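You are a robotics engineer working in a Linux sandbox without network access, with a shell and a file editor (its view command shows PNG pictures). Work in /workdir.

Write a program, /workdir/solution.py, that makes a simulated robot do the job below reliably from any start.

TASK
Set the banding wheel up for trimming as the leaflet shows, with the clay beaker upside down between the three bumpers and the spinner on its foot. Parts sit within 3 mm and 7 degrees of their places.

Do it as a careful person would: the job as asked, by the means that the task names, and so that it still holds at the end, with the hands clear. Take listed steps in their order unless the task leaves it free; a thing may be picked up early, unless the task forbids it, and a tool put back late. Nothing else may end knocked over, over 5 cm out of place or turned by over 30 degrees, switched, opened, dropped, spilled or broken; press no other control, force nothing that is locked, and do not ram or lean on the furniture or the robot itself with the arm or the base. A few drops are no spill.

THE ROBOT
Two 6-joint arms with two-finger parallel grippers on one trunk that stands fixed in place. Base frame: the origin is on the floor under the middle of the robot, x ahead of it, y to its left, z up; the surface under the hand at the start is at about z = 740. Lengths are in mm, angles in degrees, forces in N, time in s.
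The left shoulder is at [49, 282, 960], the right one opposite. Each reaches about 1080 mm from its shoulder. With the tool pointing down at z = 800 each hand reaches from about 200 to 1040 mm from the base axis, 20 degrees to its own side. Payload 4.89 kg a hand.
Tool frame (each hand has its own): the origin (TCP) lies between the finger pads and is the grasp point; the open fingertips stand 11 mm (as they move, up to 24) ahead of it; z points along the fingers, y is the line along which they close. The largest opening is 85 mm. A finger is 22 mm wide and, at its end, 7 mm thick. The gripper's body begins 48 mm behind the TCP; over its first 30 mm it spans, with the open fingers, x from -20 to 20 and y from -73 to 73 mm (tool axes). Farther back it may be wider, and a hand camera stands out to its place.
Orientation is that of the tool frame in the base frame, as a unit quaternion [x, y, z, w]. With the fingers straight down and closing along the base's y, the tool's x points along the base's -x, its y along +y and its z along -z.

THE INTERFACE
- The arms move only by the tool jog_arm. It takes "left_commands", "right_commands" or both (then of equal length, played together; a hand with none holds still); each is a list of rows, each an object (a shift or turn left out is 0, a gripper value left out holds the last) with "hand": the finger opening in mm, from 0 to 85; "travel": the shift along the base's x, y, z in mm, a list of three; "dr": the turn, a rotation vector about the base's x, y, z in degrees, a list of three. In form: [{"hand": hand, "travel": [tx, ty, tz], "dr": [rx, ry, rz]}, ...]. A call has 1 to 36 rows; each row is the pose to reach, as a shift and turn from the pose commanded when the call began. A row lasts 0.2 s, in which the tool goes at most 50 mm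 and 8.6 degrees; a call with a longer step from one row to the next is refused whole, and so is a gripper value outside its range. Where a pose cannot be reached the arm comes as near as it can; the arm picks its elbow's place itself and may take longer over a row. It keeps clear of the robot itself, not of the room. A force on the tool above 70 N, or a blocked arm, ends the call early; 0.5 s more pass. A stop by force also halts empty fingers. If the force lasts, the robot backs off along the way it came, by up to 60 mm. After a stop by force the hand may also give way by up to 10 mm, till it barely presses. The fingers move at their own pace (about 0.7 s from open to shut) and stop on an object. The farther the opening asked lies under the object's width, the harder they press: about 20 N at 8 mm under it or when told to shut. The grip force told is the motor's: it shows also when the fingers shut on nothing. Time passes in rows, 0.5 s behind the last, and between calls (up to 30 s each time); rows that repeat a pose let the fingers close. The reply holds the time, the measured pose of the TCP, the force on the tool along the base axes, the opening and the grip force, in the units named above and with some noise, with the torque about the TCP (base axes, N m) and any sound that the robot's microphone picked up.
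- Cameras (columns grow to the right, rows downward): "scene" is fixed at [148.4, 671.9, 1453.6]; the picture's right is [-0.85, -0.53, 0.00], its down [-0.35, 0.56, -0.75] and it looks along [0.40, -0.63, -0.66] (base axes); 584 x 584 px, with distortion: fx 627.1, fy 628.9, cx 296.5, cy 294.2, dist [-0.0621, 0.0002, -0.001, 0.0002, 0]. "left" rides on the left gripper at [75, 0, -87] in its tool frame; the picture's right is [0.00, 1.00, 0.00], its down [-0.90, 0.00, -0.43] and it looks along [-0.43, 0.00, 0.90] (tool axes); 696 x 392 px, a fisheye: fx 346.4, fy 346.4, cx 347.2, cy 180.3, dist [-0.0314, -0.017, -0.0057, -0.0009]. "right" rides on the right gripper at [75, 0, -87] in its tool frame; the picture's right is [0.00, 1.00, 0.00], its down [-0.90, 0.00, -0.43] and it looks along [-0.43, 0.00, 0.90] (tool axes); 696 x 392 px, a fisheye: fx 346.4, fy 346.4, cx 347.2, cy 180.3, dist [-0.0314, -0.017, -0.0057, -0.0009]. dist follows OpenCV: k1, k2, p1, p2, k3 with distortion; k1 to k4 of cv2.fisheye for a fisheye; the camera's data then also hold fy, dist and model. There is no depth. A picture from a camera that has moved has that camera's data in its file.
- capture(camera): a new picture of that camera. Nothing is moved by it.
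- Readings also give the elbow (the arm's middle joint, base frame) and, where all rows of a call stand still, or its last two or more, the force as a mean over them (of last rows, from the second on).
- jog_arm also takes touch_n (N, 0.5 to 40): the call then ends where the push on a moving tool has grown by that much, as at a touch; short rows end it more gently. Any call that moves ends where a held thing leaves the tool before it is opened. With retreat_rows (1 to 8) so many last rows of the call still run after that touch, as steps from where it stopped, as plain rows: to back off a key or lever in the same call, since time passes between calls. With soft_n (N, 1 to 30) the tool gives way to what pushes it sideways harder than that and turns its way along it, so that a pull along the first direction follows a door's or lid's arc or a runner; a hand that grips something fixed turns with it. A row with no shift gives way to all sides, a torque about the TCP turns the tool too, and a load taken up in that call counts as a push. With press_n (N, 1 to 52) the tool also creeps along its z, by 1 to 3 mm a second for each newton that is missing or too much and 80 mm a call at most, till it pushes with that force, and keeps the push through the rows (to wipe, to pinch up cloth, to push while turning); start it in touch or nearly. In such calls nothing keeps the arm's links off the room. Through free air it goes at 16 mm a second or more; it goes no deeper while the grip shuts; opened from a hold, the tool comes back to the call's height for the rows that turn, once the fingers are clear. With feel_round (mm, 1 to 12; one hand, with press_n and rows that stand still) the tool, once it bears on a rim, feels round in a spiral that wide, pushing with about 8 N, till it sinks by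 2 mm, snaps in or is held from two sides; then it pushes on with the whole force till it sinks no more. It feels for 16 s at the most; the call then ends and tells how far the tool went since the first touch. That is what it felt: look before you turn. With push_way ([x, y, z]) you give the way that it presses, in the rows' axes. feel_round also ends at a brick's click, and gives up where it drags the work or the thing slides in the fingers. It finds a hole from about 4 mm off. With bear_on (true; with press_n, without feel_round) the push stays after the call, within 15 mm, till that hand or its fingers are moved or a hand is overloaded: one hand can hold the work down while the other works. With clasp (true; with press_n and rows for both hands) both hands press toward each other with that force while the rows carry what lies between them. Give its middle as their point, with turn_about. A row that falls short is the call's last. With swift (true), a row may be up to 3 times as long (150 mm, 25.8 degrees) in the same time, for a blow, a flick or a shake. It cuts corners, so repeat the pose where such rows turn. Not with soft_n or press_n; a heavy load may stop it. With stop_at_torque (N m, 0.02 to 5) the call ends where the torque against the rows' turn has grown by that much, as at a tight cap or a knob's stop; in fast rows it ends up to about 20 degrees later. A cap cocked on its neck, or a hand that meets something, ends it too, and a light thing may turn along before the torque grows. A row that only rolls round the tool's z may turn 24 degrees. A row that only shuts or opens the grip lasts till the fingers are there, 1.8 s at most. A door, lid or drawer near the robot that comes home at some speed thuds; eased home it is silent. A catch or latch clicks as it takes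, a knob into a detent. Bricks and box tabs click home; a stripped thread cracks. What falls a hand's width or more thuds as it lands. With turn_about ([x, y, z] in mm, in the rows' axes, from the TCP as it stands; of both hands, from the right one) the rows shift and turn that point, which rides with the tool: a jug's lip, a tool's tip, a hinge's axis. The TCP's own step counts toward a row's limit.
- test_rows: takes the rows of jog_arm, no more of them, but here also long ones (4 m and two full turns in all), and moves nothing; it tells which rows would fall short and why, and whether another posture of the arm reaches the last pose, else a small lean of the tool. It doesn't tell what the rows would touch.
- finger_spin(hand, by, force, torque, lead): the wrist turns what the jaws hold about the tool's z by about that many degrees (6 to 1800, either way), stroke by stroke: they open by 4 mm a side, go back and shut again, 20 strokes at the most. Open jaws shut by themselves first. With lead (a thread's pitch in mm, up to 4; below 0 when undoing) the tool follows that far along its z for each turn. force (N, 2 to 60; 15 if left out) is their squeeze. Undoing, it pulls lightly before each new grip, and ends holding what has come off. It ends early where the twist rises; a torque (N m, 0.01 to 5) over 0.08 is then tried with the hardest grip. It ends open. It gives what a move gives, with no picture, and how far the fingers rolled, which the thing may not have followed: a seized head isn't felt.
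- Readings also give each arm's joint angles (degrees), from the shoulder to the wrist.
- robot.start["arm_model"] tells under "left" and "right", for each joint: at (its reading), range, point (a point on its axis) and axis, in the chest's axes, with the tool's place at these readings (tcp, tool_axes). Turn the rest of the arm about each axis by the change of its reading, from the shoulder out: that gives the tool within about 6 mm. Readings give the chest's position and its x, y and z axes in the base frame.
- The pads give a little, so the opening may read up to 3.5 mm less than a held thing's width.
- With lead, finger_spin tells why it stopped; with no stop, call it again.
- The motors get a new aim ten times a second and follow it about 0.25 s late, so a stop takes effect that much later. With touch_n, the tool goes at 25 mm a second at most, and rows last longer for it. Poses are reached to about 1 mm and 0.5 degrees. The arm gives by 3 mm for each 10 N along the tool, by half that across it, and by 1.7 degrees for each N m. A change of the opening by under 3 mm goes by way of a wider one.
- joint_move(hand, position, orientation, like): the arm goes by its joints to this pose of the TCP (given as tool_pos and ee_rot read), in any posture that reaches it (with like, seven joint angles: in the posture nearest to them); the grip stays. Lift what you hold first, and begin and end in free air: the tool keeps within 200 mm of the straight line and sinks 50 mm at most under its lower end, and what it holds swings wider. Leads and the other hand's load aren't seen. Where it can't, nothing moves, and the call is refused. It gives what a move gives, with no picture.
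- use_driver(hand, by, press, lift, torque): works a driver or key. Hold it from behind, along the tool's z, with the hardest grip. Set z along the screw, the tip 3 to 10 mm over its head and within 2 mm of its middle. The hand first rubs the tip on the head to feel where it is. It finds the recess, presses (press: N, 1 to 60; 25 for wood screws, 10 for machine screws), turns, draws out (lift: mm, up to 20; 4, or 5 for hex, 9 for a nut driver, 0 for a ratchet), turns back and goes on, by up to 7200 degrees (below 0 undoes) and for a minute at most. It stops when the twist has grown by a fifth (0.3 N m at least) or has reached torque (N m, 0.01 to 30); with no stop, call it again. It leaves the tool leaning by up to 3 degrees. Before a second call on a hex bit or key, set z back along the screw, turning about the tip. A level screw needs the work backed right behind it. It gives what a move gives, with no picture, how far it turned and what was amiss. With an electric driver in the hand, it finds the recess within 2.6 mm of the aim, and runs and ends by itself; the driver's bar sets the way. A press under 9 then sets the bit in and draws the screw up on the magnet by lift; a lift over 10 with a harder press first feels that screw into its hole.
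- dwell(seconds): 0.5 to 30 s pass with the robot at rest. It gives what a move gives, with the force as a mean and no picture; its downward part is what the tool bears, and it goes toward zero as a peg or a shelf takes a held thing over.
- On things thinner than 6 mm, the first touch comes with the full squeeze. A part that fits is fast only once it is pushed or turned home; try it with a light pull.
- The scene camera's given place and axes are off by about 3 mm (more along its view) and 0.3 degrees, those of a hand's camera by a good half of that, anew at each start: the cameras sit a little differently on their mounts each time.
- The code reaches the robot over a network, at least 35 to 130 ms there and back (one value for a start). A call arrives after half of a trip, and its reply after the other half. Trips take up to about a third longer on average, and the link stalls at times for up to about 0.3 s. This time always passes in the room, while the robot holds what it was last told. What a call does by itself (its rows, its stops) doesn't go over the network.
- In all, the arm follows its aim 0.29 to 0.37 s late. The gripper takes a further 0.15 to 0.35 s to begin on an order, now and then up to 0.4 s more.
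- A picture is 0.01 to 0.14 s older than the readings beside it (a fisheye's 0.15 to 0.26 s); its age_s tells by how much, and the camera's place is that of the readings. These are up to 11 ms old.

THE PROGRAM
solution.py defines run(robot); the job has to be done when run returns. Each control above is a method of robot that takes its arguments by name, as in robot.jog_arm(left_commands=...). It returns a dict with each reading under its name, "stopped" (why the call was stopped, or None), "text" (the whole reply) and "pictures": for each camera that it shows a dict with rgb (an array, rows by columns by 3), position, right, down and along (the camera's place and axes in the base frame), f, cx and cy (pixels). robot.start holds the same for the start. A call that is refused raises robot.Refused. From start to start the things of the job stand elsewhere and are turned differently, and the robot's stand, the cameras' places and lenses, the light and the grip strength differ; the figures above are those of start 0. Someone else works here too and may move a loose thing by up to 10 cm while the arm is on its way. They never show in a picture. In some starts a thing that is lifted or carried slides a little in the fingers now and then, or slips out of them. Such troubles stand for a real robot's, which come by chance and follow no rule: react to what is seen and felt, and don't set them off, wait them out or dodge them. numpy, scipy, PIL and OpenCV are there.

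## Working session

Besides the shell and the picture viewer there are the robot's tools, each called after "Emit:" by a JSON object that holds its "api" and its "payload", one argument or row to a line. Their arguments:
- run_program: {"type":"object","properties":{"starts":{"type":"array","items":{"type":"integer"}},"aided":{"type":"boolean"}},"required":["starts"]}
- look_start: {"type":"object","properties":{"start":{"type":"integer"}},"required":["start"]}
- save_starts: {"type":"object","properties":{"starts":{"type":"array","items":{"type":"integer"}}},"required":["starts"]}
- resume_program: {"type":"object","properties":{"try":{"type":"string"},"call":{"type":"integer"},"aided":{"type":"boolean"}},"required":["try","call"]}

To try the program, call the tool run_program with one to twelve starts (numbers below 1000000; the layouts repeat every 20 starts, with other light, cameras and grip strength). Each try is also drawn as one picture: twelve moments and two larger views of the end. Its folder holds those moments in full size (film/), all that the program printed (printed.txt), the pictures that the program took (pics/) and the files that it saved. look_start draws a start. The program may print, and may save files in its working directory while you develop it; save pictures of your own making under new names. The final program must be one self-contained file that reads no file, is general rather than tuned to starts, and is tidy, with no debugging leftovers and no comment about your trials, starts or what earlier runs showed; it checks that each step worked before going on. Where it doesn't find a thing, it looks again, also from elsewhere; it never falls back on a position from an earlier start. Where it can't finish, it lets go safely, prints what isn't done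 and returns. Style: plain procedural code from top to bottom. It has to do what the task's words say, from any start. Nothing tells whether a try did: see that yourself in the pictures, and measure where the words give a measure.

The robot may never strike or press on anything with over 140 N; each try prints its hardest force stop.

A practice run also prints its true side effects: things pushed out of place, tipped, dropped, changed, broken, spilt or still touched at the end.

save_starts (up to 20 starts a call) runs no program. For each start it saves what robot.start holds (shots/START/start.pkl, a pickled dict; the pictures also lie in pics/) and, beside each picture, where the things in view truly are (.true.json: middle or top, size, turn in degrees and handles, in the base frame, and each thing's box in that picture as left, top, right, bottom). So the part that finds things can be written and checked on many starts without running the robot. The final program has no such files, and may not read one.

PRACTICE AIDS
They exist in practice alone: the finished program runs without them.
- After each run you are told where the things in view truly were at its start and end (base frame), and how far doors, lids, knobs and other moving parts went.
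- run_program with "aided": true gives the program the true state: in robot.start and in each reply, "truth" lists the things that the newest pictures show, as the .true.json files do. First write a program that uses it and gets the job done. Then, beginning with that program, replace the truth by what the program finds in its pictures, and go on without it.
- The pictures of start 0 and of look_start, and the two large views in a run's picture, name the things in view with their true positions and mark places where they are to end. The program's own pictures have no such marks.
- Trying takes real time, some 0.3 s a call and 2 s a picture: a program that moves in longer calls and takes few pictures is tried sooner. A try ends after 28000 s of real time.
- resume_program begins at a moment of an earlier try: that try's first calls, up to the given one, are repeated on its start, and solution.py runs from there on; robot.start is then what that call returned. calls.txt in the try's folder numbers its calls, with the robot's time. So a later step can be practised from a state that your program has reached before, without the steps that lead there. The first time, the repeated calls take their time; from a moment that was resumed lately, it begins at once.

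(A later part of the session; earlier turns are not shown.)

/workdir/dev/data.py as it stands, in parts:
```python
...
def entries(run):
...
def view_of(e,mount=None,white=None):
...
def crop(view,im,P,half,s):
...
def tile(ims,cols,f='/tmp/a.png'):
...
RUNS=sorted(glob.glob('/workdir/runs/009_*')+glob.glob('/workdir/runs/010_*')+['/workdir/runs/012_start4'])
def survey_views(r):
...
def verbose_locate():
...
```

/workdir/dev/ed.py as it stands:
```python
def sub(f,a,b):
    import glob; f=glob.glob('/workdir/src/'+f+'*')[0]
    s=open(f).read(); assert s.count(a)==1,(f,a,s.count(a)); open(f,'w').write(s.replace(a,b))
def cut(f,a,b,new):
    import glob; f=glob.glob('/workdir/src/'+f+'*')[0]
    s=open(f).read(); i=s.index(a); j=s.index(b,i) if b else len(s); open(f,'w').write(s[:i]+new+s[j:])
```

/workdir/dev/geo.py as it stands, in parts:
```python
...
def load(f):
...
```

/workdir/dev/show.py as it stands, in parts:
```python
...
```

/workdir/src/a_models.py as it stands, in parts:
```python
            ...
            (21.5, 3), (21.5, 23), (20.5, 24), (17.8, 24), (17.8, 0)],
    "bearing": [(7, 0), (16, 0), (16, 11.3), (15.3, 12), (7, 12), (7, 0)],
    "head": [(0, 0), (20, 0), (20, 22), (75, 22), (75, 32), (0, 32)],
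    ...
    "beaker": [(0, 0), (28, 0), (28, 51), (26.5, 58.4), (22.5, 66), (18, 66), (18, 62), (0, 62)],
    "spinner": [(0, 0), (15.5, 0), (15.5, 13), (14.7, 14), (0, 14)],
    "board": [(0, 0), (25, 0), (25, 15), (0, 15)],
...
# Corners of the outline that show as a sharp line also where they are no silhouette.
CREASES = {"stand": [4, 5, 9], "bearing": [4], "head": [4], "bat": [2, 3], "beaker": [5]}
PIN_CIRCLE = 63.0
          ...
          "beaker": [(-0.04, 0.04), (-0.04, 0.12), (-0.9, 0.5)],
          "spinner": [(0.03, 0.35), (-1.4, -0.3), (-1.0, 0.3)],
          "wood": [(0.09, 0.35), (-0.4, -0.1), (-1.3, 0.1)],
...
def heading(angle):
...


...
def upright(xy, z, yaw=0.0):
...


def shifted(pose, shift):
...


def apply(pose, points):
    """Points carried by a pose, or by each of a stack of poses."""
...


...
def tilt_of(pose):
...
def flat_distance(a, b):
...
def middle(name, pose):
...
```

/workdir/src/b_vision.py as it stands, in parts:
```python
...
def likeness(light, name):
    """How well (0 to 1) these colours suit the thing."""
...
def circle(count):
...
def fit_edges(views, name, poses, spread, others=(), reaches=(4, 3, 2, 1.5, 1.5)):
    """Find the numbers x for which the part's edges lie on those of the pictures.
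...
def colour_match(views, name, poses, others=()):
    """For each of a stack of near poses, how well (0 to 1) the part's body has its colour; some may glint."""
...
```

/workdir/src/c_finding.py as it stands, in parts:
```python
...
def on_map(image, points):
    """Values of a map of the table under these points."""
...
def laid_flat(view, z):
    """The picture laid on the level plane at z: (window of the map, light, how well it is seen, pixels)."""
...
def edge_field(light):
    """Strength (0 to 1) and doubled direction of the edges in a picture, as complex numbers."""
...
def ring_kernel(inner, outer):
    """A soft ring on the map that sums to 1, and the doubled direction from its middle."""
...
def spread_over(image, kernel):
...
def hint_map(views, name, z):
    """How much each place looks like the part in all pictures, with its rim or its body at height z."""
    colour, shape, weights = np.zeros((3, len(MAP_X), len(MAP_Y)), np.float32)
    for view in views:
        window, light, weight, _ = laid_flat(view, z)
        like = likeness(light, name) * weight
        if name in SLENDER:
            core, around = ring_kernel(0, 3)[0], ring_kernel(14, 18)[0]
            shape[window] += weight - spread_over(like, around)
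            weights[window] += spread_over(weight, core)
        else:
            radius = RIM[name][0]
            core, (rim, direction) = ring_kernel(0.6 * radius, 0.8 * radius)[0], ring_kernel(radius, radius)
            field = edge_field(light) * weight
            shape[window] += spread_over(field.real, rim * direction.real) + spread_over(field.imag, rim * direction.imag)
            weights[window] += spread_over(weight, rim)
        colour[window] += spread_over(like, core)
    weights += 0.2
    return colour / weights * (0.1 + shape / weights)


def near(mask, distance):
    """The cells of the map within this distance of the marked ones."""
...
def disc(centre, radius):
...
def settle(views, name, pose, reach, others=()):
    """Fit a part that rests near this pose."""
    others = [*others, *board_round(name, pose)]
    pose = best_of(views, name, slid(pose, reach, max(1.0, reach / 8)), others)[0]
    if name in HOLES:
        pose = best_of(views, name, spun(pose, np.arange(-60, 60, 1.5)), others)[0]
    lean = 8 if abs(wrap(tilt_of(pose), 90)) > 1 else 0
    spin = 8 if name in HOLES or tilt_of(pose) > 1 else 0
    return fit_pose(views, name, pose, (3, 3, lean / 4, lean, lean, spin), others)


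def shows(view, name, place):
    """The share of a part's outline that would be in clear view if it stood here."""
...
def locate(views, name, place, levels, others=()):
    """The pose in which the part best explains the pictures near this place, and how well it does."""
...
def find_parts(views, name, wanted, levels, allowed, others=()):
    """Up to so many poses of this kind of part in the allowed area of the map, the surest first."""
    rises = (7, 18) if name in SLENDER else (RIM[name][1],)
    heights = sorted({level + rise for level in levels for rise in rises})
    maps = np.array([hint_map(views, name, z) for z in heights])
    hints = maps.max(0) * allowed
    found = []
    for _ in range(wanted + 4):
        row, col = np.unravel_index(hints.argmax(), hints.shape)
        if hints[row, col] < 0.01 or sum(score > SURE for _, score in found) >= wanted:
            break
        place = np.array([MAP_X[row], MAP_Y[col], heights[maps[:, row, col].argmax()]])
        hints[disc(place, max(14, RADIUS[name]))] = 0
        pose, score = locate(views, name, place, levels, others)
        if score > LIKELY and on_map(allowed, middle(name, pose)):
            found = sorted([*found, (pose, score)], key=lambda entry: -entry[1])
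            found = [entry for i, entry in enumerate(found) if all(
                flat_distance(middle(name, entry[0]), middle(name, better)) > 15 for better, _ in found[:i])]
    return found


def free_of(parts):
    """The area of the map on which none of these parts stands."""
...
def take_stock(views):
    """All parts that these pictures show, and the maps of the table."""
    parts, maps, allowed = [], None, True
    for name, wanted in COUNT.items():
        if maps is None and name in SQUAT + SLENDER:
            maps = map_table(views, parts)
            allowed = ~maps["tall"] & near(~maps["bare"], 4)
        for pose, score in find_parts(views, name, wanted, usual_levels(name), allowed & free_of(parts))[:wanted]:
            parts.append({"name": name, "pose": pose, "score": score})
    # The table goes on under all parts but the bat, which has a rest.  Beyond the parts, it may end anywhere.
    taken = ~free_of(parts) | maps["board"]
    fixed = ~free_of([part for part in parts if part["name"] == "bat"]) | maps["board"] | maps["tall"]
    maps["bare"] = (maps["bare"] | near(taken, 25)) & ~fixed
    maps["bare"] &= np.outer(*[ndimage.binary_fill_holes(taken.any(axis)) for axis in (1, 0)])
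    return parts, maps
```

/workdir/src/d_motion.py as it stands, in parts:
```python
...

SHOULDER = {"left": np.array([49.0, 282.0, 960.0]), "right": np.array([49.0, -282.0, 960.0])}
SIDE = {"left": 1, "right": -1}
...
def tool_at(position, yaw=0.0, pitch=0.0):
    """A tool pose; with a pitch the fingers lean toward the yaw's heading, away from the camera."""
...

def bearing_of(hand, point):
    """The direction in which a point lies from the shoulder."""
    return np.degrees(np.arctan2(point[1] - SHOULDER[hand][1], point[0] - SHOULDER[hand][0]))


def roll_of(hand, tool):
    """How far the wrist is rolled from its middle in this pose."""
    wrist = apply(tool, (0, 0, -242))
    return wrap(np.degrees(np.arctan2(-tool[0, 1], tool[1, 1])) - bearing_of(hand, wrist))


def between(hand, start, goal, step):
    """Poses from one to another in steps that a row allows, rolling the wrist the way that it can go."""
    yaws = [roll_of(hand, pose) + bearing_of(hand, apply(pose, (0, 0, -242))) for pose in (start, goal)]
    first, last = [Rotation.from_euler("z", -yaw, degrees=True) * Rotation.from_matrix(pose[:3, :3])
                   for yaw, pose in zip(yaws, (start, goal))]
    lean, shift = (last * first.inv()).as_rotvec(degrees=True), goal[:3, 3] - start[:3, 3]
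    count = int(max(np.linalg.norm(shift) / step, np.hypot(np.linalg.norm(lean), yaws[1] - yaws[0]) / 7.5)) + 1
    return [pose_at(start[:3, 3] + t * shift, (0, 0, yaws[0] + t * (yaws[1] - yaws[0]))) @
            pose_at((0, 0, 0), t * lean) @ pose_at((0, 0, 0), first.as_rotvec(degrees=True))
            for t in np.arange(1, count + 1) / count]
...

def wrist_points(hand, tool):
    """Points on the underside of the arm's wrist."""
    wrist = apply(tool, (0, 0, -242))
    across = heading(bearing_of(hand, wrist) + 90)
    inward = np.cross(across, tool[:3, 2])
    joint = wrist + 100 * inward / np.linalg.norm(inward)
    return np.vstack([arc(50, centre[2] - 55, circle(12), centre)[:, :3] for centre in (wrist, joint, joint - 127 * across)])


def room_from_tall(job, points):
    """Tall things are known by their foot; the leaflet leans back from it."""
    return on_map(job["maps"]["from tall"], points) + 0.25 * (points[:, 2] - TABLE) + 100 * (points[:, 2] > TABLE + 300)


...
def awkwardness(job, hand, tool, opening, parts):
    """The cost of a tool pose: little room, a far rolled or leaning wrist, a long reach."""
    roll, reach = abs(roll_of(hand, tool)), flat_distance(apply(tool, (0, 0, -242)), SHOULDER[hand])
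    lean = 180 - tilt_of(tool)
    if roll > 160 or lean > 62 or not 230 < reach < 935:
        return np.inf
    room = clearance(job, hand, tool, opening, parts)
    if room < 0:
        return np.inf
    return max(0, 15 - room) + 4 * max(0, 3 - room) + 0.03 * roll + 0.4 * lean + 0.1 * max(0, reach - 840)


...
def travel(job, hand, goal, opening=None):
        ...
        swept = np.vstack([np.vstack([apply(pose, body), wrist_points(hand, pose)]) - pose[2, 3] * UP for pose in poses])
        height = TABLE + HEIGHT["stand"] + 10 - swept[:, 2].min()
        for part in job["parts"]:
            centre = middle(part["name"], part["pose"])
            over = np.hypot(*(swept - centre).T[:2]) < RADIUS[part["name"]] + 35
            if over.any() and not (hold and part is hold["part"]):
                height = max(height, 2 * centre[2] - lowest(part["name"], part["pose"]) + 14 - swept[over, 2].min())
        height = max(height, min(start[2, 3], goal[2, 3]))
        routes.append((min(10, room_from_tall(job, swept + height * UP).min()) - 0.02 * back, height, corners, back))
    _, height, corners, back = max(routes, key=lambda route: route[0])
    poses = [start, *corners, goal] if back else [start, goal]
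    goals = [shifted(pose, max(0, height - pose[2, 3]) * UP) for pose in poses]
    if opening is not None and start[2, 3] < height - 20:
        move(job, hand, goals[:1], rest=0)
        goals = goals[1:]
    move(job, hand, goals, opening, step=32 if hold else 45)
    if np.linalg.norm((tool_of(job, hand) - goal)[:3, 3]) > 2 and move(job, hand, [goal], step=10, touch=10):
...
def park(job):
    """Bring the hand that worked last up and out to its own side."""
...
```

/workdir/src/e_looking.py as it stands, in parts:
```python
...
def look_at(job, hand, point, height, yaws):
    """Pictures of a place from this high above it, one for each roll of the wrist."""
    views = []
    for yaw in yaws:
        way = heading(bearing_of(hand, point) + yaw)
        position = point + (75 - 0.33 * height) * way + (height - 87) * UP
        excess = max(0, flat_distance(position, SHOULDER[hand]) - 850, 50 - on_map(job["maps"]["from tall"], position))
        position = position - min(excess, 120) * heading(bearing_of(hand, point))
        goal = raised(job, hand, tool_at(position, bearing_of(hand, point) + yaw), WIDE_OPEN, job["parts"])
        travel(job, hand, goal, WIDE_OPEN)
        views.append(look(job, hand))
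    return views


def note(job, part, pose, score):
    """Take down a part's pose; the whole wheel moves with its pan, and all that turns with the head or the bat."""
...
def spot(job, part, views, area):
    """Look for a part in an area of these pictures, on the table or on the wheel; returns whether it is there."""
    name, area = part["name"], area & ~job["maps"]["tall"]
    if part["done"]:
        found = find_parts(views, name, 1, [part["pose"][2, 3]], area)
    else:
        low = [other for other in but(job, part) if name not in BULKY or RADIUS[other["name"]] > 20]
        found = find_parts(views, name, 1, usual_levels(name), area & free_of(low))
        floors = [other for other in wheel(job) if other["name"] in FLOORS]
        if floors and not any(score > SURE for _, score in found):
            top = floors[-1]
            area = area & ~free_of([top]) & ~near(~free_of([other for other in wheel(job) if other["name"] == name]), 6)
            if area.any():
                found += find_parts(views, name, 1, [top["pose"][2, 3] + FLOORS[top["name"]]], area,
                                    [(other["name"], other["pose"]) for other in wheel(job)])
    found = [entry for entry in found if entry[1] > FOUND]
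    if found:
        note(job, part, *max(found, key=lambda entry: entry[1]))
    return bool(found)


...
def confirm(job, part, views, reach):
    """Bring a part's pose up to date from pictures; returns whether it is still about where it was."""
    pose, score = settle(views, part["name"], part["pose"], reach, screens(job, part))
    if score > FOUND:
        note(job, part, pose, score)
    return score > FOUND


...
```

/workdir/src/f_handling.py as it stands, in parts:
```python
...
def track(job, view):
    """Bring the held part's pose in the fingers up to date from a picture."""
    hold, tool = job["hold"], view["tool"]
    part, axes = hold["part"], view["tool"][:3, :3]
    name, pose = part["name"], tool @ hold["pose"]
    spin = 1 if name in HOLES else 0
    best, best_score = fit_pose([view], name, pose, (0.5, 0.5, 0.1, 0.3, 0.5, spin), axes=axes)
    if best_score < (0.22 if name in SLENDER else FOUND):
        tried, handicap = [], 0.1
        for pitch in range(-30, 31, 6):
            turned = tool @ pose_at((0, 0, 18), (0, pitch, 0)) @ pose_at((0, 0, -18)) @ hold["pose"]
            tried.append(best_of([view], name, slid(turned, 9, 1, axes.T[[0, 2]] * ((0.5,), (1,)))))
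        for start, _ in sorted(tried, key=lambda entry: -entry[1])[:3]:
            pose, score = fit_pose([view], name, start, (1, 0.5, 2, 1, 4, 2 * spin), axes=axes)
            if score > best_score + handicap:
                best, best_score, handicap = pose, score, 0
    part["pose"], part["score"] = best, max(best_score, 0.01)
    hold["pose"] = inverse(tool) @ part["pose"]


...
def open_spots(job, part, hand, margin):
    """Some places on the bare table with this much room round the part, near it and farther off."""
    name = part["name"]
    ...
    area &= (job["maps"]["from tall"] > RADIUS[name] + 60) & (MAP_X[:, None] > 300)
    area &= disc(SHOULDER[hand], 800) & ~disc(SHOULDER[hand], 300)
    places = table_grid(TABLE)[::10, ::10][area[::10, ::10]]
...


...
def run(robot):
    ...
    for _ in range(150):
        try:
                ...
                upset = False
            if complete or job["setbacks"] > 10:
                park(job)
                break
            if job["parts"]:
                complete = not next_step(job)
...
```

```bash
cd /workdir/dev && python3 - <<'EOF'
import pickle,numpy as np
print({(str(s['arm_model']['left']['point'][0]),str(s['arm_model']['right']['point'][0]),str(np.round(s['chest position']))) for s in [pickle.load(open(f'/workdir/shots/{n}/start.pkl','rb')) for n in range(20)]})
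from ed import *
sub('a_','(15.5, 13), (14.7, 14)','(15.5, 12.6), (14.1, 14)')
sub('a_','''"spinner": [(0.03, 0.35), (-1.4, -0.3), (-1.0, 0.3)]''','''"spinner": [(0.03, 0.4), (-1.4, -0.3), (-1.6, 0.3)]''')
sub('d_','''SHOULDER = {"left": np.array([49.0, 282.0, 960.0]), "right": np.array([49.0, -282.0, 960.0])}''','''# Where each arm's first two axes cross, and how far its two long links may span.
SHOULDER = {"left": np.array([60.0, 420.0, 960.0]), "right": np.array([60.0, -420.0, 960.0])}
FULL_STRETCH = 810''')
cut('d_','def bearing_of','def roll_of','''def bearing_of(hand, point):
    """The direction of the arm when its wrist, which stands 133 mm off the arm's plane, is over a point."""
    aside = SIDE[hand] * np.arcsin(133 / max(134, flat_distance(point, SHOULDER[hand])))
    return np.degrees(np.arctan2(point[1] - SHOULDER[hand][1], point[0] - SHOULDER[hand][0]) + aside)


def wrist_joints(hand, tool):
    """The middles of the wrist's three joints, from the hand back to the forearm."""
    wrist = apply(tool, (0, 0, -242))
    across = heading(bearing_of(hand, wrist) + 90)
    inward = np.cross(across, tool[:3, 2])
    joint = wrist + 100 * inward / np.linalg.norm(inward)
    return wrist, joint, joint + 127 * SIDE[hand] * across


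def stretch(hand, tool):
    return np.linalg.norm(wrist_joints(hand, tool)[2] - SHOULDER[hand])


''')
cut('d_','def wrist_points','def room_from_tall','''def wrist_points(hand, tool):
    """Points on the underside of the arm's wrist."""
    return np.vstack([arc(50, centre[2] - 55, circle(12), centre)[:, :3] for centre in wrist_joints(hand, tool)])


''')
sub('d_','''    roll, reach = abs(roll_of(hand, tool)), flat_distance(apply(tool, (0, 0, -242)), SHOULDER[hand])
    lean = 180 - tilt_of(tool)
    if roll > 160 or lean > 62 or not 230 < reach < 935:''','''    roll, lean, reach = abs(roll_of(hand, tool)), 180 - tilt_of(tool), stretch(hand, shifted(tool, 70 * UP))
    if roll > 160 or lean > 62 or not 200 < reach < FULL_STRETCH:''')
sub('d_','0.1 * max(0, reach - 840)','0.1 * max(0, reach - 750)')
sub('d_','''        routes.append((min(10, room_from_tall(job, swept + height * UP).min()) - 0.02 * back, height, corners, back))''','''        excess = max(stretch(hand, shifted(pose, max(0, height - pose[2, 3]) * UP)) for pose in corners) - FULL_STRETCH
        merit = min(10, room_from_tall(job, swept + height * UP).min()) - 0.02 * back - max(0, excess)
        routes.append((merit, height, corners, back))''')
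sub('e_','''        excess = max(0, flat_distance(position, SHOULDER[hand]) - 850, 50 - on_map(job["maps"]["from tall"], position))
        position = position - min(excess, 120) * heading(bearing_of(hand, point))''','''        excess = max(0, 1.25 * (stretch(hand, tool_at(position)) + 10 - FULL_STRETCH),
                     min(120, 50 - on_map(job["maps"]["from tall"], position)))
        position = position - excess * heading(bearing_of(hand, point))''')
sub('f_','''disc(SHOULDER[hand], 800) & ~disc(SHOULDER[hand], 300)''','''disc(SHOULDER[hand], 820) & ~disc(SHOULDER[hand], 330)''')
sub('f_','''        for pitch in range(-30, 31, 6):''','''        for pitch in (0,) if name in SQUAT else range(-30, 31, 6):''')
sub('f_','''(1, 0.5, 2, 1, 4, 2 * spin)''','''(1, 0.5, 2, 1, 1 if name in SQUAT else 4, 2 * spin)''')
sub('f_','''            if complete or job["setbacks"] > 10:
                park(job)
                break
''','''            if complete or job["setbacks"] > 10:
                park(job)
                break
''')
EOF
cat > t.py <<'EOF'
from data import *
r='/workdir/runs/017_start7'
L,V,M=survey_views(r)
c=np.array([805.,-157,756]); ims=[]
for i,v in enumerate(V[:24]):
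    if shows(v,'bearing',c)>0.6: ims.append(crop(v,cv2.resize(v['rgb'],None,fx=4,fy=4,interpolation=cv2.INTER_CUBIC),c,36,4)); print(i,end=' ')
tile(ims,4)
print([t for t in L[2]['truth'] if 'bearing' in t['name']])
p,s=locate(V[:12],'bearing',c,[740,755]); print(middle('bearing',p),tilt_of(p),s)
verbose_locate(); 
parts,maps=take_stock(V[:12])
EOF
python3 t.py | tail -12; grep -n -E "bearing" ../runs/017_start7/trace.txt | head -12 | cut -c1-160
```

```text
{('[60.0, 420.0, 0.0]', '[60.0, -420.0, 0.0]', '[  0.  -0. 960.]'), ('[60.0, 420.0, 0.0]', '[60.0, -420.0, 0.0]', '[ -0.  -0. 960.]'), ('[60.0, 420.0, 0.0]', '[60.0, -420.0, 0.0]', '[  0.   0. 960.]'), ('[60.0, 420.0, 0.0]', '[60.0, -420.0, 0.0]', '[ -0.   0. 960.]')}
   locate [818. 348. 755.] [740.0, 755.0] -> (array([818.2, 347.6, 748. ]), 0) 0.95
   locate [ 740. -250.  762.] [740.0, 755.0] -> (array([ 739.1, -251.4,  758.5]), 0) 0.9
   locate [ 740. -180.  762.] [740.0, 755.0] -> (array([ 739.4, -181.1,  758.5]), 0) 0.76
   locate [710. -44. 758.] [740.0, 755.0] -> (array([709. , -42.9, 752.5]), 0) 0.84
   locate [790. -78. 747.] [740.0, 755.0] -> (array([791.2, -78.7, 761.5]), 0) 0.69
   locate [784.  32. 758.] [740.0, 755.0] -> (array([784.1,  30.9, 761.5]), 0) 0.81
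   locate [ 850. -298.  747.] [740.0, 755.0] -> (array([ 846.3, -298.5,  761.5]), 0) 0.88
   locate [1016. -562.  752.] [740.0, 755.0] -> (array([1012.5, -558.8,  756.8]), 57) 0.28
   locate [ 868. -232.  767.] [740.0, 755.0] -> (array([ 873.5, -224.2,  756. ]), 90) 0.38
   locate [272. 580. 767.] [740.0, 755.0] -> (array([277.6, 586.9, 771.4]), 55) 0.36
   locate [482. 580. 767.] [740.0, 755.0] -> (array([481.7, 578.8, 754.8]), 58) 0.23
   locate [680. 580. 767.] [740.0, 755.0] -> (array([679.6, 588.7, 756. ]), 90) 0.26
30: 142.1   inspect bearing@[234.9, -190.8, 756.0] t90 s0.45 ERR[-570.1, -33.8, 0.0] T49
33: 151.6    spot: #27 False bearing@[234.9, -190.8, 756.0] t90 s0.00 ERR[-570.1, -33.8, 0.0] T49
34: 151.6   inspect:  bearing@[234.9, -190.8, 756.0] t90 s0.00 ERR[-570.1, -33.8, 0.0] T49
51:      bearing@[234.9, -190.8, 756.0] t90 s0.00 ERR[-570.1, -33.8, 0.0] T49
58: 168.1  search bearing@[234.9, -190.8, 756.0] t90 s0.00 ERR[-570.1, -33.8, 0.0] T49
64: 183.1   spot: #32 False bearing@[234.9, -190.8, 756.0] t90 s0.00 ERR[-570.1, -33.8, 0.0] T49
68: 197.4   spot: #35 False bearing@[234.9, -190.8, 756.0] t90 s0.00 ERR[-570.1, -33.8, 0.0] T49
88: 244.1   spot: #47 True bearing@[489.0, 554.2, 773.0] t60 s0.44 ERR[-316.0, 711.2, 17.0] T49
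89: 244.1   inspect bearing@[489.0, 554.2, 773.0] t60 s0.44 ERR[-316.0, 711.2, 17.0] T49
93: 256.6    spot: #49 False bearing@[489.0, 554.2, 773.0] t60 s0.00 ERR[-316.0, 711.2, 17.0] T49
94: 256.6   inspect:  bearing@[489.0, 554.2, 773.0] t60 s0.00 ERR[-316.0, 711.2, 17.0] T49
95: 256.6   spot: #49 True bearing@[683.2, 553.5, 773.4] t59 s0.43 ERR[-121.8, 710.5, 17.4] T49
```

View /tmp/a.png

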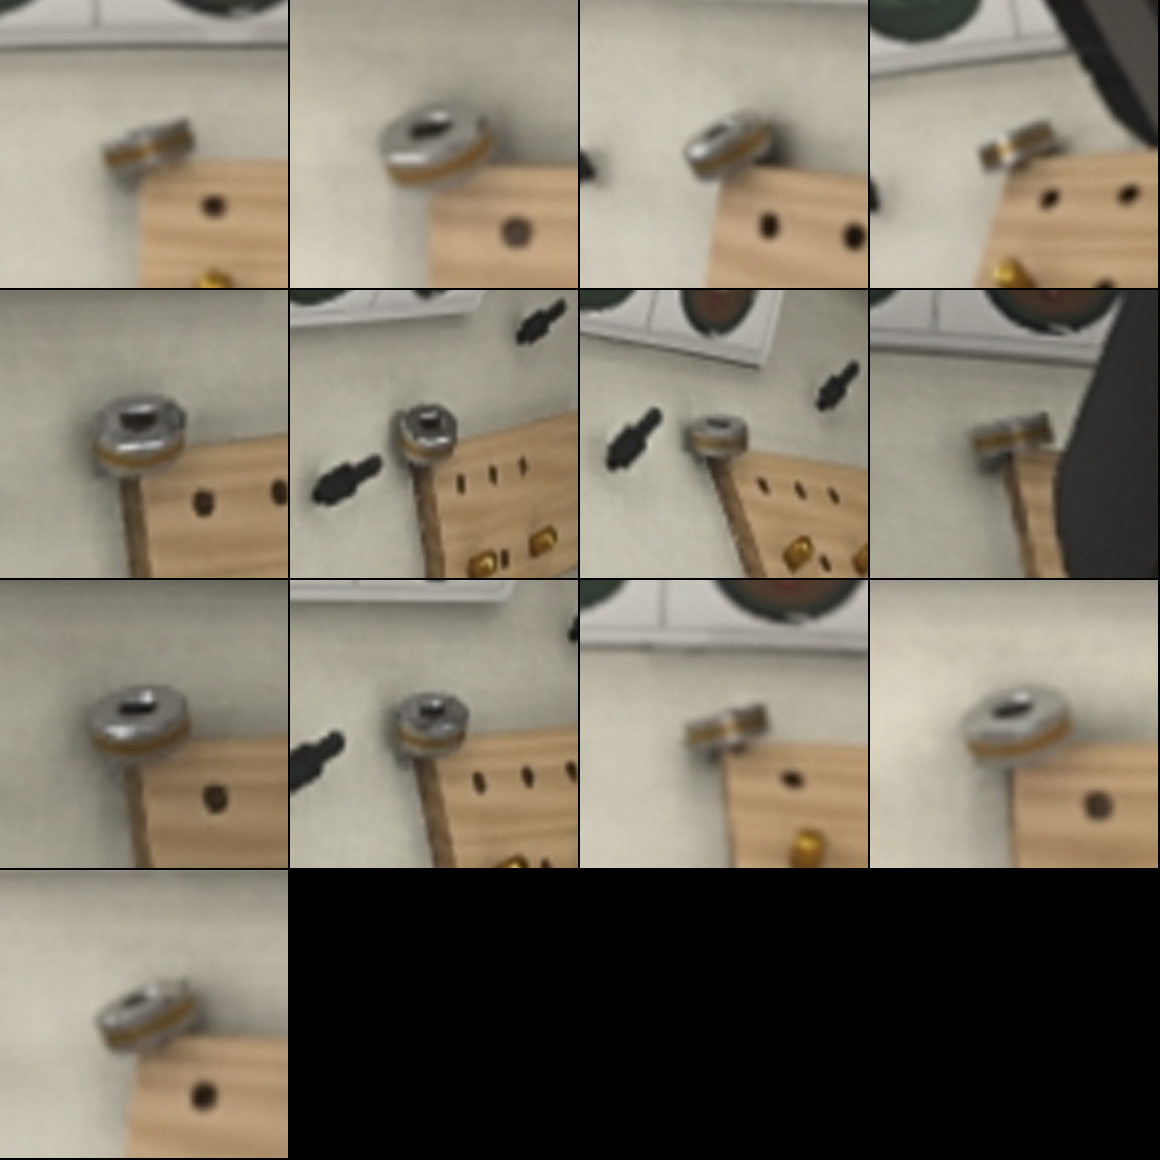

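```bash
cd /workdir/dev && cat > t.py <<'EOF'
from data import *
cv2.setNumThreads(1)
def clutter(views,z):
    inner,outer,weights=np.zeros((3,len(MAP_X),len(MAP_Y)),np.float32)
    for view in views:
        window,light,weight,_=laid_flat(view,z)
        busy=np.abs(edge_field(light))*weight
        inner[window]+=spread_over(busy,ring_kernel(0,13)[0])
        outer[window]+=spread_over(busy,ring_kernel(26,34)[0])
        weights[window]+=spread_over(weight,ring_kernel(0,13)[0])
    return (inner-outer)/(weights+0.2)
RS=['/workdir/runs/017_start7','/workdir/runs/017_start2','/workdir/runs/017_start3','/workdir/runs/017_start5']+RUNS
for r in RS[int(sys.argv[1])::2][:6]:
    f=r+'/stock.pkl'
    L,V,M=survey_views(r); V=V[:12]
    if not os.path.exists(f): pickle.dump(take_stock(V),open(f,'wb'))
    parts,maps=pickle.load(open(f,'rb'))
    t=[t for e in L[:12] for t in e['truth'] if 'bearing' in t['name']][0]; c=np.array(t['centre'])
    allowed=~maps['tall']&free_of([p for p in parts if p['name']!='bearing'])
    out=[]
    for H in (np.max([clutter(V,z) for z in (748,763)],0),np.max([hint_map(V,'bearing',z) for z in (752,767)],0)):
        H=H*allowed; s=''
        for k in range(5):
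            i,j=np.unravel_index(H.argmax(),H.shape); p=np.array([MAP_X[i],MAP_Y[j]])
            d=flat_distance(p,c); s+=(' *%.2f(d%d)'%(H[i,j],d) if d<14 else ' %.2f'%H[i,j]); H[disc(p,20)]=0
        out.append(s)
    p,s=locate(V,'bearing',c+(3,-3,0),[740,755])
    print(r[-11:],t['tilt'],'|'.join(out),'loc %.2f'%s,middle('bearing',p)-c,round(tilt_of(p)),flush=True)
EOF
export OMP_NUM_THREADS=1; (python3 t.py 0 > /tmp/f0.txt 2>&1 & python3 t.py 1 > /tmp/f1.txt 2>&1; wait); cat /tmp/f0.txt /tmp/f1.txt
```

```text
/017_start7 49  0.46 *0.46(d5) 0.45 0.44 0.42| 0.34 0.32 0.31 0.30 0.28 loc 0.64 [ 0.29 -0.57 -2.29] 51
/017_start3 0  0.46 *0.46(d5) 0.45 0.44 0.42| *0.74(d1) 0.33 0.27 0.25 0.25 loc 0.84 [-1.24 -1.08  0.  ] 0
/009_start2 0  0.51 *0.47(d5) 0.47 0.45 0.41| *0.73(d1) 0.28 0.25 0.24 0.24 loc 0.66 [-0.39 -0.55  0.  ] 0
/009_start7 49  0.51 0.49 0.47 *0.46(d5) 0.45| 0.33 0.29 0.29 0.29 0.28 loc 0.58 [ 0.13 -0.68 -1.95] 48
/010_start0 0  *0.53(d5) 0.50 0.48 0.42 0.42| *0.68(d1) 0.29 0.28 0.26 0.26 loc 0.80 [-0.13 -0.13  0.  ] 0
010_start15 0  *0.53(d5) 0.48 0.47 0.42 0.41| *0.70(d1) 0.30 0.29 0.29 0.28 loc 0.70 [ 0.39 -0.07  0.  ] 0
/017_start2 0  0.50 *0.48(d4) 0.44 0.42 0.40| *0.71(d1) 0.29 0.27 0.27 0.26 loc 0.68 [-0.71 -0.83  0.  ] 0
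/017_start5 0  *0.57(d4) 0.49 0.48 0.44 0.42| *0.68(d1) 0.35 0.27 0.27 0.25 loc 0.79 [-0.61  0.14  0.  ] 0
/009_start5 0  *0.60(d5) 0.51 0.43 0.42 0.40| *0.71(d1) 0.31 0.27 0.26 0.26 loc 0.84 [-0.38 -0.22  0.  ] 0
/009_start8 0  *0.53(d5) 0.51 0.46 0.42 0.42| *0.64(d1) 0.35 0.31 0.26 0.25 loc 0.54 [-0.54 -0.59  0.  ] 0
010_start14 0  *0.57(d4) 0.51 0.46 0.38 0.36| *0.63(d2) 0.32 0.28 0.27 0.27 loc 0.81 [0.06 0.62 0.  ] 0
010_start16 0  0.48 0.46 0.45 0.41 0.39| *0.61(d1) 0.29 0.28 0.27 0.26 loc 0.71 [-0.59 -0.13  0.  ] 0
```

```bash
cd /workdir/dev && cat > t.py <<'EOF'
from data import *
cv2.setNumThreads(1)
def clutter(views,z):
    A,B,C,D,weights=np.zeros((5,len(MAP_X),len(MAP_Y)),np.float32)
    for view in views:
        window,light,weight,_=laid_flat(view,z)
        busy=np.abs(edge_field(light))*weight; like=likeness(light,'bearing'); core=ring_kernel(0,13)[0]; ring=ring_kernel(26,34)[0]
        A[window]+=spread_over(busy*like,core)
        B[window]+=spread_over(busy*like,ring)
        C[window]+=spread_over(busy,ring)
        D[window]+=spread_over(busy,core)
        weights[window]+=spread_over(weight,core)
    w=weights+0.2
    return np.array([(A-B)/w,(A-2*B)/w,A/w*(D-C)/w])
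RS=['/workdir/runs/017_start7','/workdir/runs/017_start2','/workdir/runs/017_start3','/workdir/runs/017_start5']+RUNS
for r in RS[int(sys.argv[1])::2][:6]:
    f=r+'/stock.pkl'
    L,V,M=survey_views(r); V=V[:12]
    parts,maps=pickle.load(open(f,'rb'))
    t=[t for e in L[:12] for t in e['truth'] if 'bearing' in t['name']][0]; c=np.array(t['centre'])
    allowed=~maps['tall']&free_of([p for p in parts if p['name']!='bearing'])
    out=[]
    for H in np.max([clutter(V,z) for z in (752,767)],0):
        H=H*allowed; s=''
        for k in range(4):
            i,j=np.unravel_index(H.argmax(),H.shape); p=np.array([MAP_X[i],MAP_Y[j]])
            d=flat_distance(p,c); s+=(' *%.2f(d%d)'%(H[i,j],d) if d<14 else ' %.2f'%H[i,j]); H[disc(p,20)]=0
        out.append(s)
    print(r[-11:],t['tilt'],'|'.join(out),flush=True)
EOF
export OMP_NUM_THREADS=1; (python3 t.py 0 > /tmp/f0.txt 2>&1 & python3 t.py 1 > /tmp/f1.txt 2>&1; wait); cat /tmp/f0.txt /tmp/f1.txt
```

```text
/017_start7 49  0.48 0.41 0.40 0.40| 0.36 0.33 0.33 0.33| 0.27 *0.23(d5) 0.20 0.20
/017_start3 0  *0.52(d1) 0.50 0.43 0.41| *0.49(d3) 0.39 0.36 0.35| 0.28 *0.24(d5) 0.21 0.19
/009_start2 0  *0.58(d5) 0.45 0.41 0.36| *0.45(d5) 0.36 0.32 0.28| *0.34(d5) 0.25 0.20 0.17
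/009_start7 49  0.45 0.42 *0.42(d9) 0.41| 0.38 0.35 0.34 0.33| *0.25(d7) 0.24 0.21 0.20
/010_start0 0  0.51 *0.51(d5) 0.46 0.43| 0.45 *0.41(d5) 0.39 0.30| *0.32(d5) 0.29 0.26 0.21
010_start15 0  *0.54(d5) 0.42 0.42 0.39| *0.39(d4) 0.32 0.32 0.29| *0.37(d5) 0.22 0.21 0.20
/017_start2 0  *0.57(d5) 0.42 0.42 0.41| *0.44(d5) 0.36 0.33 0.33| *0.33(d5) 0.23 0.21 0.21
/017_start5 0  *0.56(d6) 0.50 0.49 0.48| *0.42(d6) 0.38 0.37 0.35| *0.39(d6) 0.30 0.30 0.26
/009_start5 0  *0.58(d6) 0.48 0.43 0.42| *0.46(d6) 0.39 0.36 0.34| *0.40(d6) 0.28 0.22 0.21
/009_start8 0  *0.52(d5) 0.50 0.41 0.40| 0.41 *0.37(d5) 0.31 0.30| *0.36(d5) 0.29 0.21 0.21
010_start14 0  *0.55(d5) 0.45 0.38 0.34| *0.40(d5) 0.38 0.28 0.26| *0.39(d6) 0.24 0.21 0.18
010_start16 0  0.50 0.45 *0.41(d5) 0.38| 0.42 0.38 0.29 0.27| 0.28 0.24 *0.20(d9) 0.19
```

```bash
cd /workdir/dev && python3 - <<'EOF'
s=open('t.py').read()
s=s.replace("return np.array([(A-B)/w,(A-2*B)/w,A/w*(D-C)/w])","h=hint_map(views,'bearing',z); return np.array([A/w*(D-C)/w,A/w*(D-C)/w+h,A/w*(D-C)/w+0.4*h])").replace("~maps['tall']&","(maps['from tall']>14)&").replace("' %.2f'%H[i,j])","' %.2f'%H[i,j]+(str(p.astype(int)) if k<1 else ''))")
open('t.py','w').write(s)
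EOF
export OMP_NUM_THREADS=1; (python3 t.py 0 > /tmp/f0.txt 2>&1 & python3 t.py 1 > /tmp/f1.txt 2>&1; wait); cat /tmp/f0.txt /tmp/f1.txt
grep -E "confirm.*bearing|track.*bearing" ../runs/017_start{2,3,5}/trace.txt | cut -c1-120 | head -20; S=4 H=45 C=3 python3 show.py 017_start5 $(grep -E "confirm.*bearing|track.*bearing" ../runs/017_start5/trace.txt | head -6 | sed -E 's/.*#([0-9]+).*/\1/')
```

```text
/017_start7 49  0.27[1012 -560] *0.23(d5) 0.20 0.20| 0.57[1016 -562] *0.40(d3) 0.38 0.38| 0.37[1016 -562] *0.28(d3) 0.27 0.27
/017_start3 0  *0.24(d5) 0.21 0.21 0.19| *0.96(d2) 0.47 0.37 0.31| *0.51(d2) 0.31 0.27 0.23
/009_start2 0  *0.34(d5) 0.25 0.20 0.17| *0.99(d1) 0.38 0.34 0.34| *0.56(d1) 0.30 0.25 0.23
/009_start7 49  *0.25(d7) 0.24 0.21 0.20| *0.42(d1) 0.38 0.35 0.33| *0.30(d5) 0.28 0.26 0.25
/010_start0 0  *0.32(d5) 0.27 0.26 0.21| *0.92(d1) 0.43 0.38 0.37| *0.51(d1) 0.32 0.30 0.24
010_start15 0  *0.37(d5) 0.22 0.21 0.20| *1.02(d1) 0.37 0.36 0.33| *0.60(d1) 0.27 0.27 0.24
/017_start2 0  *0.33(d5) 0.21 0.21 0.21| *0.98(d1) 0.38 0.36 0.35| *0.56(d1) 0.27 0.26 0.25
/017_start5 0  *0.39(d6) 0.30 0.28 0.26| *1.00(d1) 0.62 0.45 0.38| *0.59(d2) 0.41 0.33 0.33
/009_start5 0  *0.40(d6) 0.28 0.22 0.21| *1.02(d1) 0.43 0.36 0.35| *0.60(d1) 0.31 0.27 0.26
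/009_start8 0  *0.36(d5) 0.21 0.21 0.21| *0.94(d1) 0.40 0.37 0.37| *0.56(d1) 0.28 0.27 0.26
010_start14 0  *0.39(d6) 0.24 0.21 0.18| *0.91(d2) 0.41 0.39 0.37| *0.58(d4) 0.30 0.28 0.21
010_start16 0  0.28[ 914 -234] 0.24 *0.20(d9) 0.19| *0.72(d1) 0.46 0.41 0.34| 0.35[ 914 -234] *0.35(d1) 0.30 0.23
../runs/017_start2/trace.txt: 190.1    confirm: #36 True bearing@[710.9, -215.0, 746.0] t0 s0.58 ERR[-0.1, 0.0, 0.0] T0
../runs/017_start2/trace.txt: 192.5    confirm: #37 True bearing@[710.7, -214.8, 746.0] t0 s0.59 ERR[-0.3, 0.2, 0.0] T0
../runs/017_start2/trace.txt: 195.9    track: #38 bearing@[711.0, -214.7, 770.1] t1 s0.85 ERR[-0.0, 0.3, 0.1] T0 in hand
../runs/017_start2/trace.txt: 200.1    track: #39 bearing@[418.3, 10.0, 844.5] t1 s0.92 ERR[0.3, 0.0, -0.5] T1 in hand [
../runs/017_start2/trace.txt: 213.9   confirm: #40 True bearing@[420.1, 10.2, 796.0] t0 s0.63 ERR[0.1, -0.8, 0.0] T0
../runs/017_start2/trace.txt: 220.8   confirm: #42 True bearing@[420.3, 10.2, 796.0] t0 s0.52 ERR[0.3, -0.8, 0.0] T0
../runs/017_start3/trace.txt: 111.8    confirm: #19 True bearing@[806.7, -310.4, 761.0] t0 s0.78 ERR[-0.3, -0.4, 0.0] T0
../runs/017_start3/trace.txt: 114.2    confirm: #20 True bearing@[806.7, -310.3, 761.0] t0 s0.77 ERR[-0.3, -0.3, 0.0] T0
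../runs/017_start3/trace.txt: 118.9    track: #21 bearing@[807.7, -310.1, 784.9] t0 s0.82 ERR[0.7, -0.1, -0.1] T0 in han
../runs/017_start3/trace.txt: 123.1    track: #22 bearing@[571.7, -35.3, 844.6] t0 s0.89 ERR[0.7, -0.3, -0.4] T0 in hand
../runs/017_start3/trace.txt: 136.2   confirm: #23 True bearing@[570.2, -35.6, 796.0] t0 s0.56 ERR[-1.8, -0.6, 0.0] T0
../runs/017_start3/trace.txt: 143.3   confirm: #25 True bearing@[571.1, -35.8, 796.0] t0 s0.64 ERR[-0.9, -0.8, 0.0] T0
../runs/017_start5/trace.txt: 184.0    confirm: #28 True bearing@[674.1, -192.9, 746.0] t0 s0.60 ERR[0.1, 0.1, 0.0] T0
../runs/017_start5/trace.txt: 186.6    confirm: #29 False bearing@[674.1, -192.9, 746.0] t0 s0.60 ERR[0.1, 0.1, 0.0] T0
../runs/017_start5/trace.txt: 190.2    track: #30 bearing@[674.4, -192.9, 769.5] t1 s0.81 ERR[0.4, 0.1, 0.5] T0 in hand 
../runs/017_start5/trace.txt: 193.9    track: #31 bearing@[750.1, -0.7, 844.8] t1 s0.75 ERR[0.1, 0.3, -0.2] T0 in hand [
../runs/017_start5/trace.txt: 206.8   confirm: #32 True bearing@[750.3, 0.5, 796.0] t0 s0.49 ERR[0.3, -0.5, 0.0] T0
../runs/017_start5/trace.txt: 214.1   confirm: #34 True bearing@[749.3, 0.5, 796.0] t0 s0.54 ERR[-0.7, -0.5, 0.0] T0
```

View /tmp/a.png

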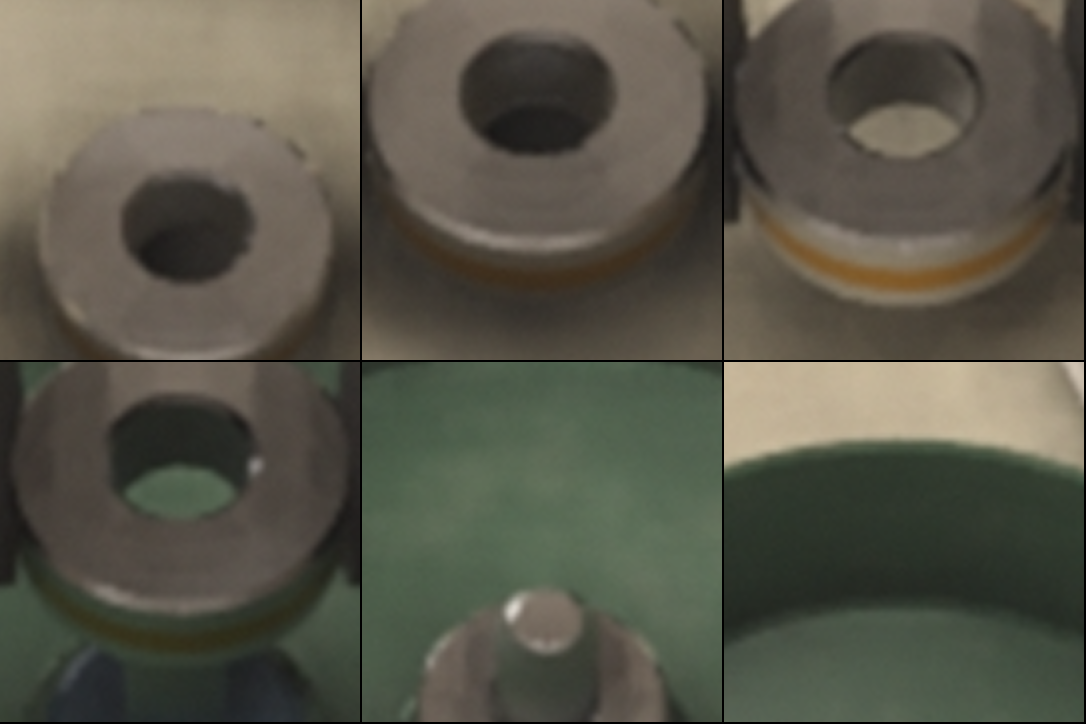

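```bash
cd /workdir/dev && cat > t.py <<'EOF'
from data import *
cv2.setNumThreads(1)
R=[]
for run in ('017_start2','017_start3','017_start5','016_start0','016_start4','016_start3'):
    L=entries('/workdir/runs/'+run)
    for n,e in enumerate(L):
        t=[t for t in e['truth'] or [] if t['name']=='thrust bearing']; h=[t for t in e['truth'] or [] if 'head' in t['name'] and t['centre'][2]>800]
        if t and not h and e['tag']!='survey' and t[0]['tilt']<2 and np.linalg.norm(np.array(t[0]['centre'])-e['pos'])<200 and 'held' not in e:
            v=view_of(e); c=np.array(t[0]['centre'])
            if shows(v,'bearing',c)>0.8:
                oth=[('stand',upright(c,740)),('pan',upright(c,760))] if c[2]>790 else []
                R.append((v,c,oth))
print(len(R),[int(c[2]) for v,c,o in R])
def test(prof,cre,tag):
    PROFILE['bearing']=prof; CREASES['bearing']=cre; SECTION.pop('bearing',0)
    s=[];cm=[]
    for v,c,oth in R:
        p=upright(c,c[2]-6)
        x,sh=fit_edges([v],'bearing',lambda x,view:(shifted(p,(*x,0)),view['camera']),(3,3),oth,reaches=(4,3,2,1.5,1.5)); s.append(sh)
        cm.append(colour_match([v],'bearing',shifted(p,(*x,0))[None],oth)[0])
    s=np.array(s); on=np.array([bool(o) for v,c,o in R])
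    print(tag,'table %.2f seated %.2f'%(s[~on].mean(),s[on].mean()),np.sort(s)[:4],'colour',np.sort(cm)[:5],flush=True)
test(PROFILE['bearing'],[4],'now')
for r,c,b in ((16,0.7,7),(16,1.2,7),(15.8,0.7,7),(16,0.7,6.8),(16,0.7,7.3),(16,0.4,7)):
    for band in (None,(4,8),(3.6,8.4)):
        if band and (c,b,r)!=(0.7,7,16): continue
        mid=[(r,band[0]),(r,band[1])] if band else []
        prof=[(b,0),(r-c,0),(r,c)]+mid+[(r,12-c),(r-c,12),(b,12),(b,0)]
        test(prof,[len(prof)-2]+([3,4] if band else []),(r,c,b,band))
EOF
python3 t.py
```

```text
33 [746, 746, 796, 796, 796, 796, 761, 761, 796, 796, 796, 746, 746, 796, 796, 796, 746, 746, 746, 796, 796, 746, 746, 796, 796, 761, 761, 761, 761, 761, 761, 796, 796]
now table 0.68 seated 0.63 [0.42 0.47 0.56 0.57] colour [1. 1. 1. 1. 1.]
(16, 0.7, 7, None) table 0.70 seated 0.63 [0.42 0.5  0.52 0.55] colour [1. 1. 1. 1. 1.]
(16, 0.7, 7, (4, 8)) table 0.61 seated 0.53 [0.36 0.41 0.42 0.42] colour [1. 1. 1. 1. 1.]
(16, 0.7, 7, (3.6, 8.4)) table 0.62 seated 0.53 [0.39 0.41 0.42 0.42] colour [1. 1. 1. 1. 1.]
(16, 1.2, 7, None) table 0.70 seated 0.62 [0.45 0.48 0.5  0.53] colour [1. 1. 1. 1. 1.]
(15.8, 0.7, 7, None) table 0.71 seated 0.64 [0.45 0.51 0.54 0.56] colour [1. 1. 1. 1. 1.]
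(16, 0.7, 6.8, None) table 0.66 seated 0.61 [0.38 0.42 0.52 0.53] colour [1. 1. 1. 1. 1.]
(16, 0.7, 7.3, None) table 0.66 seated 0.61 [0.39 0.51 0.53 0.53] colour [1. 1. 1. 1. 1.]
(16, 0.4, 7, None) table 0.68 seated 0.63 [0.46 0.53 0.54 0.55] colour [1. 1. 1. 1. 1.]
```

```bash
cd /workdir/dev && python3 - <<'EOF'
from ed import *
sub('c_','''            weights[window] += spread_over(weight, rim)
''','''            weights[window] += spread_over(weight, rim)
            if name in SQUAT:
                # One that leans shows no ring, only a lone patch of edges.
                shape[window] += spread_over(abs(field), ring_kernel(0, 13)[0]) - spread_over(abs(field), ring_kernel(26, 34)[0])
''')
sub('c_','for _ in range(wanted + 4):','for _ in range(wanted + 6):')
sub('c_','''allowed = ~maps["tall"] & near(''','''allowed = (maps["from tall"] > 12) & near(''')
sub('e_','''area & ~job["maps"]["tall"]''','''area & (job["maps"]["from tall"] > 12)''')
sub('c_','(3, 3, lean / 4, lean, lean, spin)','(3, 3, lean * RADIUS[name] / 300, lean, lean, spin)')
sub('a_','''"bearing": [(7, 0), (16, 0), (16, 11.3), (15.3, 12), (7, 12), (7, 0)],''','''"bearing": [(7, 0), (15.2, 0), (15.9, 0.7), (15.9, 11.3), (15.2, 12), (7, 12), (7, 0)],''')
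sub('a_','"bearing": [4]','"bearing": [5]')
sub('e_','''    if score > FOUND:
        note(job, part, pose, score)
    return score > FOUND
''','''    there = score > (LIKELY if reach < 4 else FOUND)
    if there:
        note(job, part, pose, score)
    return there
''')
EOF
cat > t.py <<'EOF'
from data import *
cv2.setNumThreads(1)
RS=['/workdir/runs/017_start7','/workdir/runs/017_start2','/workdir/runs/017_start3','/workdir/runs/017_start5']+RUNS
for r in RS[int(sys.argv[1])::2][:6]:
    f=r+'/stock.pkl'
    L,V,M=survey_views(r); V=V[:12]
    parts,maps=pickle.load(open(f,'rb'))
    t=[t for e in L[:12] for t in e['truth'] if 'bearing' in t['name']][0]; c=np.array(t['centre'])
    allowed=(maps['from tall']>12)&free_of([p for p in parts if p['name']!='bearing'])
    H=np.max([hint_map(V,'bearing',z) for z in (752,767)],0)*allowed; s=''
    for k in range(5):
        i,j=np.unravel_index(H.argmax(),H.shape); p=np.array([MAP_X[i],MAP_Y[j]])
        d=flat_distance(p,c); s+=(' *%.2f(d%d)'%(H[i,j],d) if d<14 else ' %.2f'%H[i,j]+str(p.astype(int))); H[disc(p,20)]=0
    F=find_parts(V,'bearing',1,[740,755],allowed)
    print(r[-11:],t['tilt'],s,[(round(sc,2),(middle('bearing',p)-c).round(1).tolist(),round(tilt_of(p))) for p,sc in F[:2]],flush=True)
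EOF
export OMP_NUM_THREADS=1; (python3 t.py 0 > /tmp/f0.txt 2>&1 & python3 t.py 1 > /tmp/f1.txt 2>&1; wait); cat /tmp/f0.txt /tmp/f1.txt
```

```text
/017_start7 49  0.67[1016 -562] 0.57[ 834 -300] 0.56[782 -88] 0.55[ 858 -296] 0.52[794  38] [(0.3, [208.8, -403.3, -0.4], 55)]
/017_start3 0  *1.11(d2) 0.66[1018 -562] 0.58[786 -44] 0.51[804 -34] 0.46[ 876 -368] [(0.85, [-1.4, -1.1, 0.0], 0)]
/009_start2 0  *1.11(d1) 0.56[ 770 -308] 0.56[ 774 -146] 0.51[674 134] 0.45[588 -46] [(0.66, [-0.5, -0.5, 0.0], 0)]
/009_start7 49  0.54[ 836 -292] 0.54[780  42] 0.50[776  20] 0.49[ 848 -310] *0.46(d5) [(0.6, [-0.2, -0.6, -0.9], 48)]
/010_start0 0  *1.06(d1) 0.70[ 818 -330] 0.57[ 794 -262] 0.52[962 250] 0.48[ 732 -140] [(0.8, [-0.2, -0.0, 0.0], 0)]
010_start15 0  *1.18(d1) 0.55[ 646 -162] 0.55[758 102] 0.51[ 646 -226] 0.49[760 122] [(0.67, [0.3, -0.1, 0.0], 0)]
/017_start2 0  *1.12(d1) 0.61[ 760 -304] 0.55[ 778 -144] 0.53[ 780 -302] 0.49[658 134] [(0.67, [-0.7, -0.9, 0.0], 0)]
/017_start5 0  *1.20(d2) 0.71[1016 -562] 0.57[526 -70] 0.57[622  78] 0.54[ 790 -352] [(0.79, [-0.7, 0.1, 0.0], 0)]
/009_start5 0  *1.15(d1) 0.64[536 -52] 0.59[ 786 -372] 0.57[536 -78] 0.54[638  84] [(0.84, [-0.5, -0.2, 0.0], 0)]
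/009_start8 0  *1.07(d1) 0.58[666  36] 0.57[688  90] 0.55[698 112] 0.45[540 420] [(0.55, [-0.4, -0.2, 0.0], 0)]
010_start14 0  *1.05(d2) 0.63[ 618 -318] 0.52[674 -64] 0.51[754 -26] 0.45[894 214] [(0.79, [-0.1, 0.5, 0.0], 0)]
010_start16 0  *0.79(d1) 0.59[ 914 -234] 0.56[ 934 -240] 0.49[ 762 -374] 0.45[ 742 -374] [(0.72, [-0.6, -0.2, 0.0], 0)]
```

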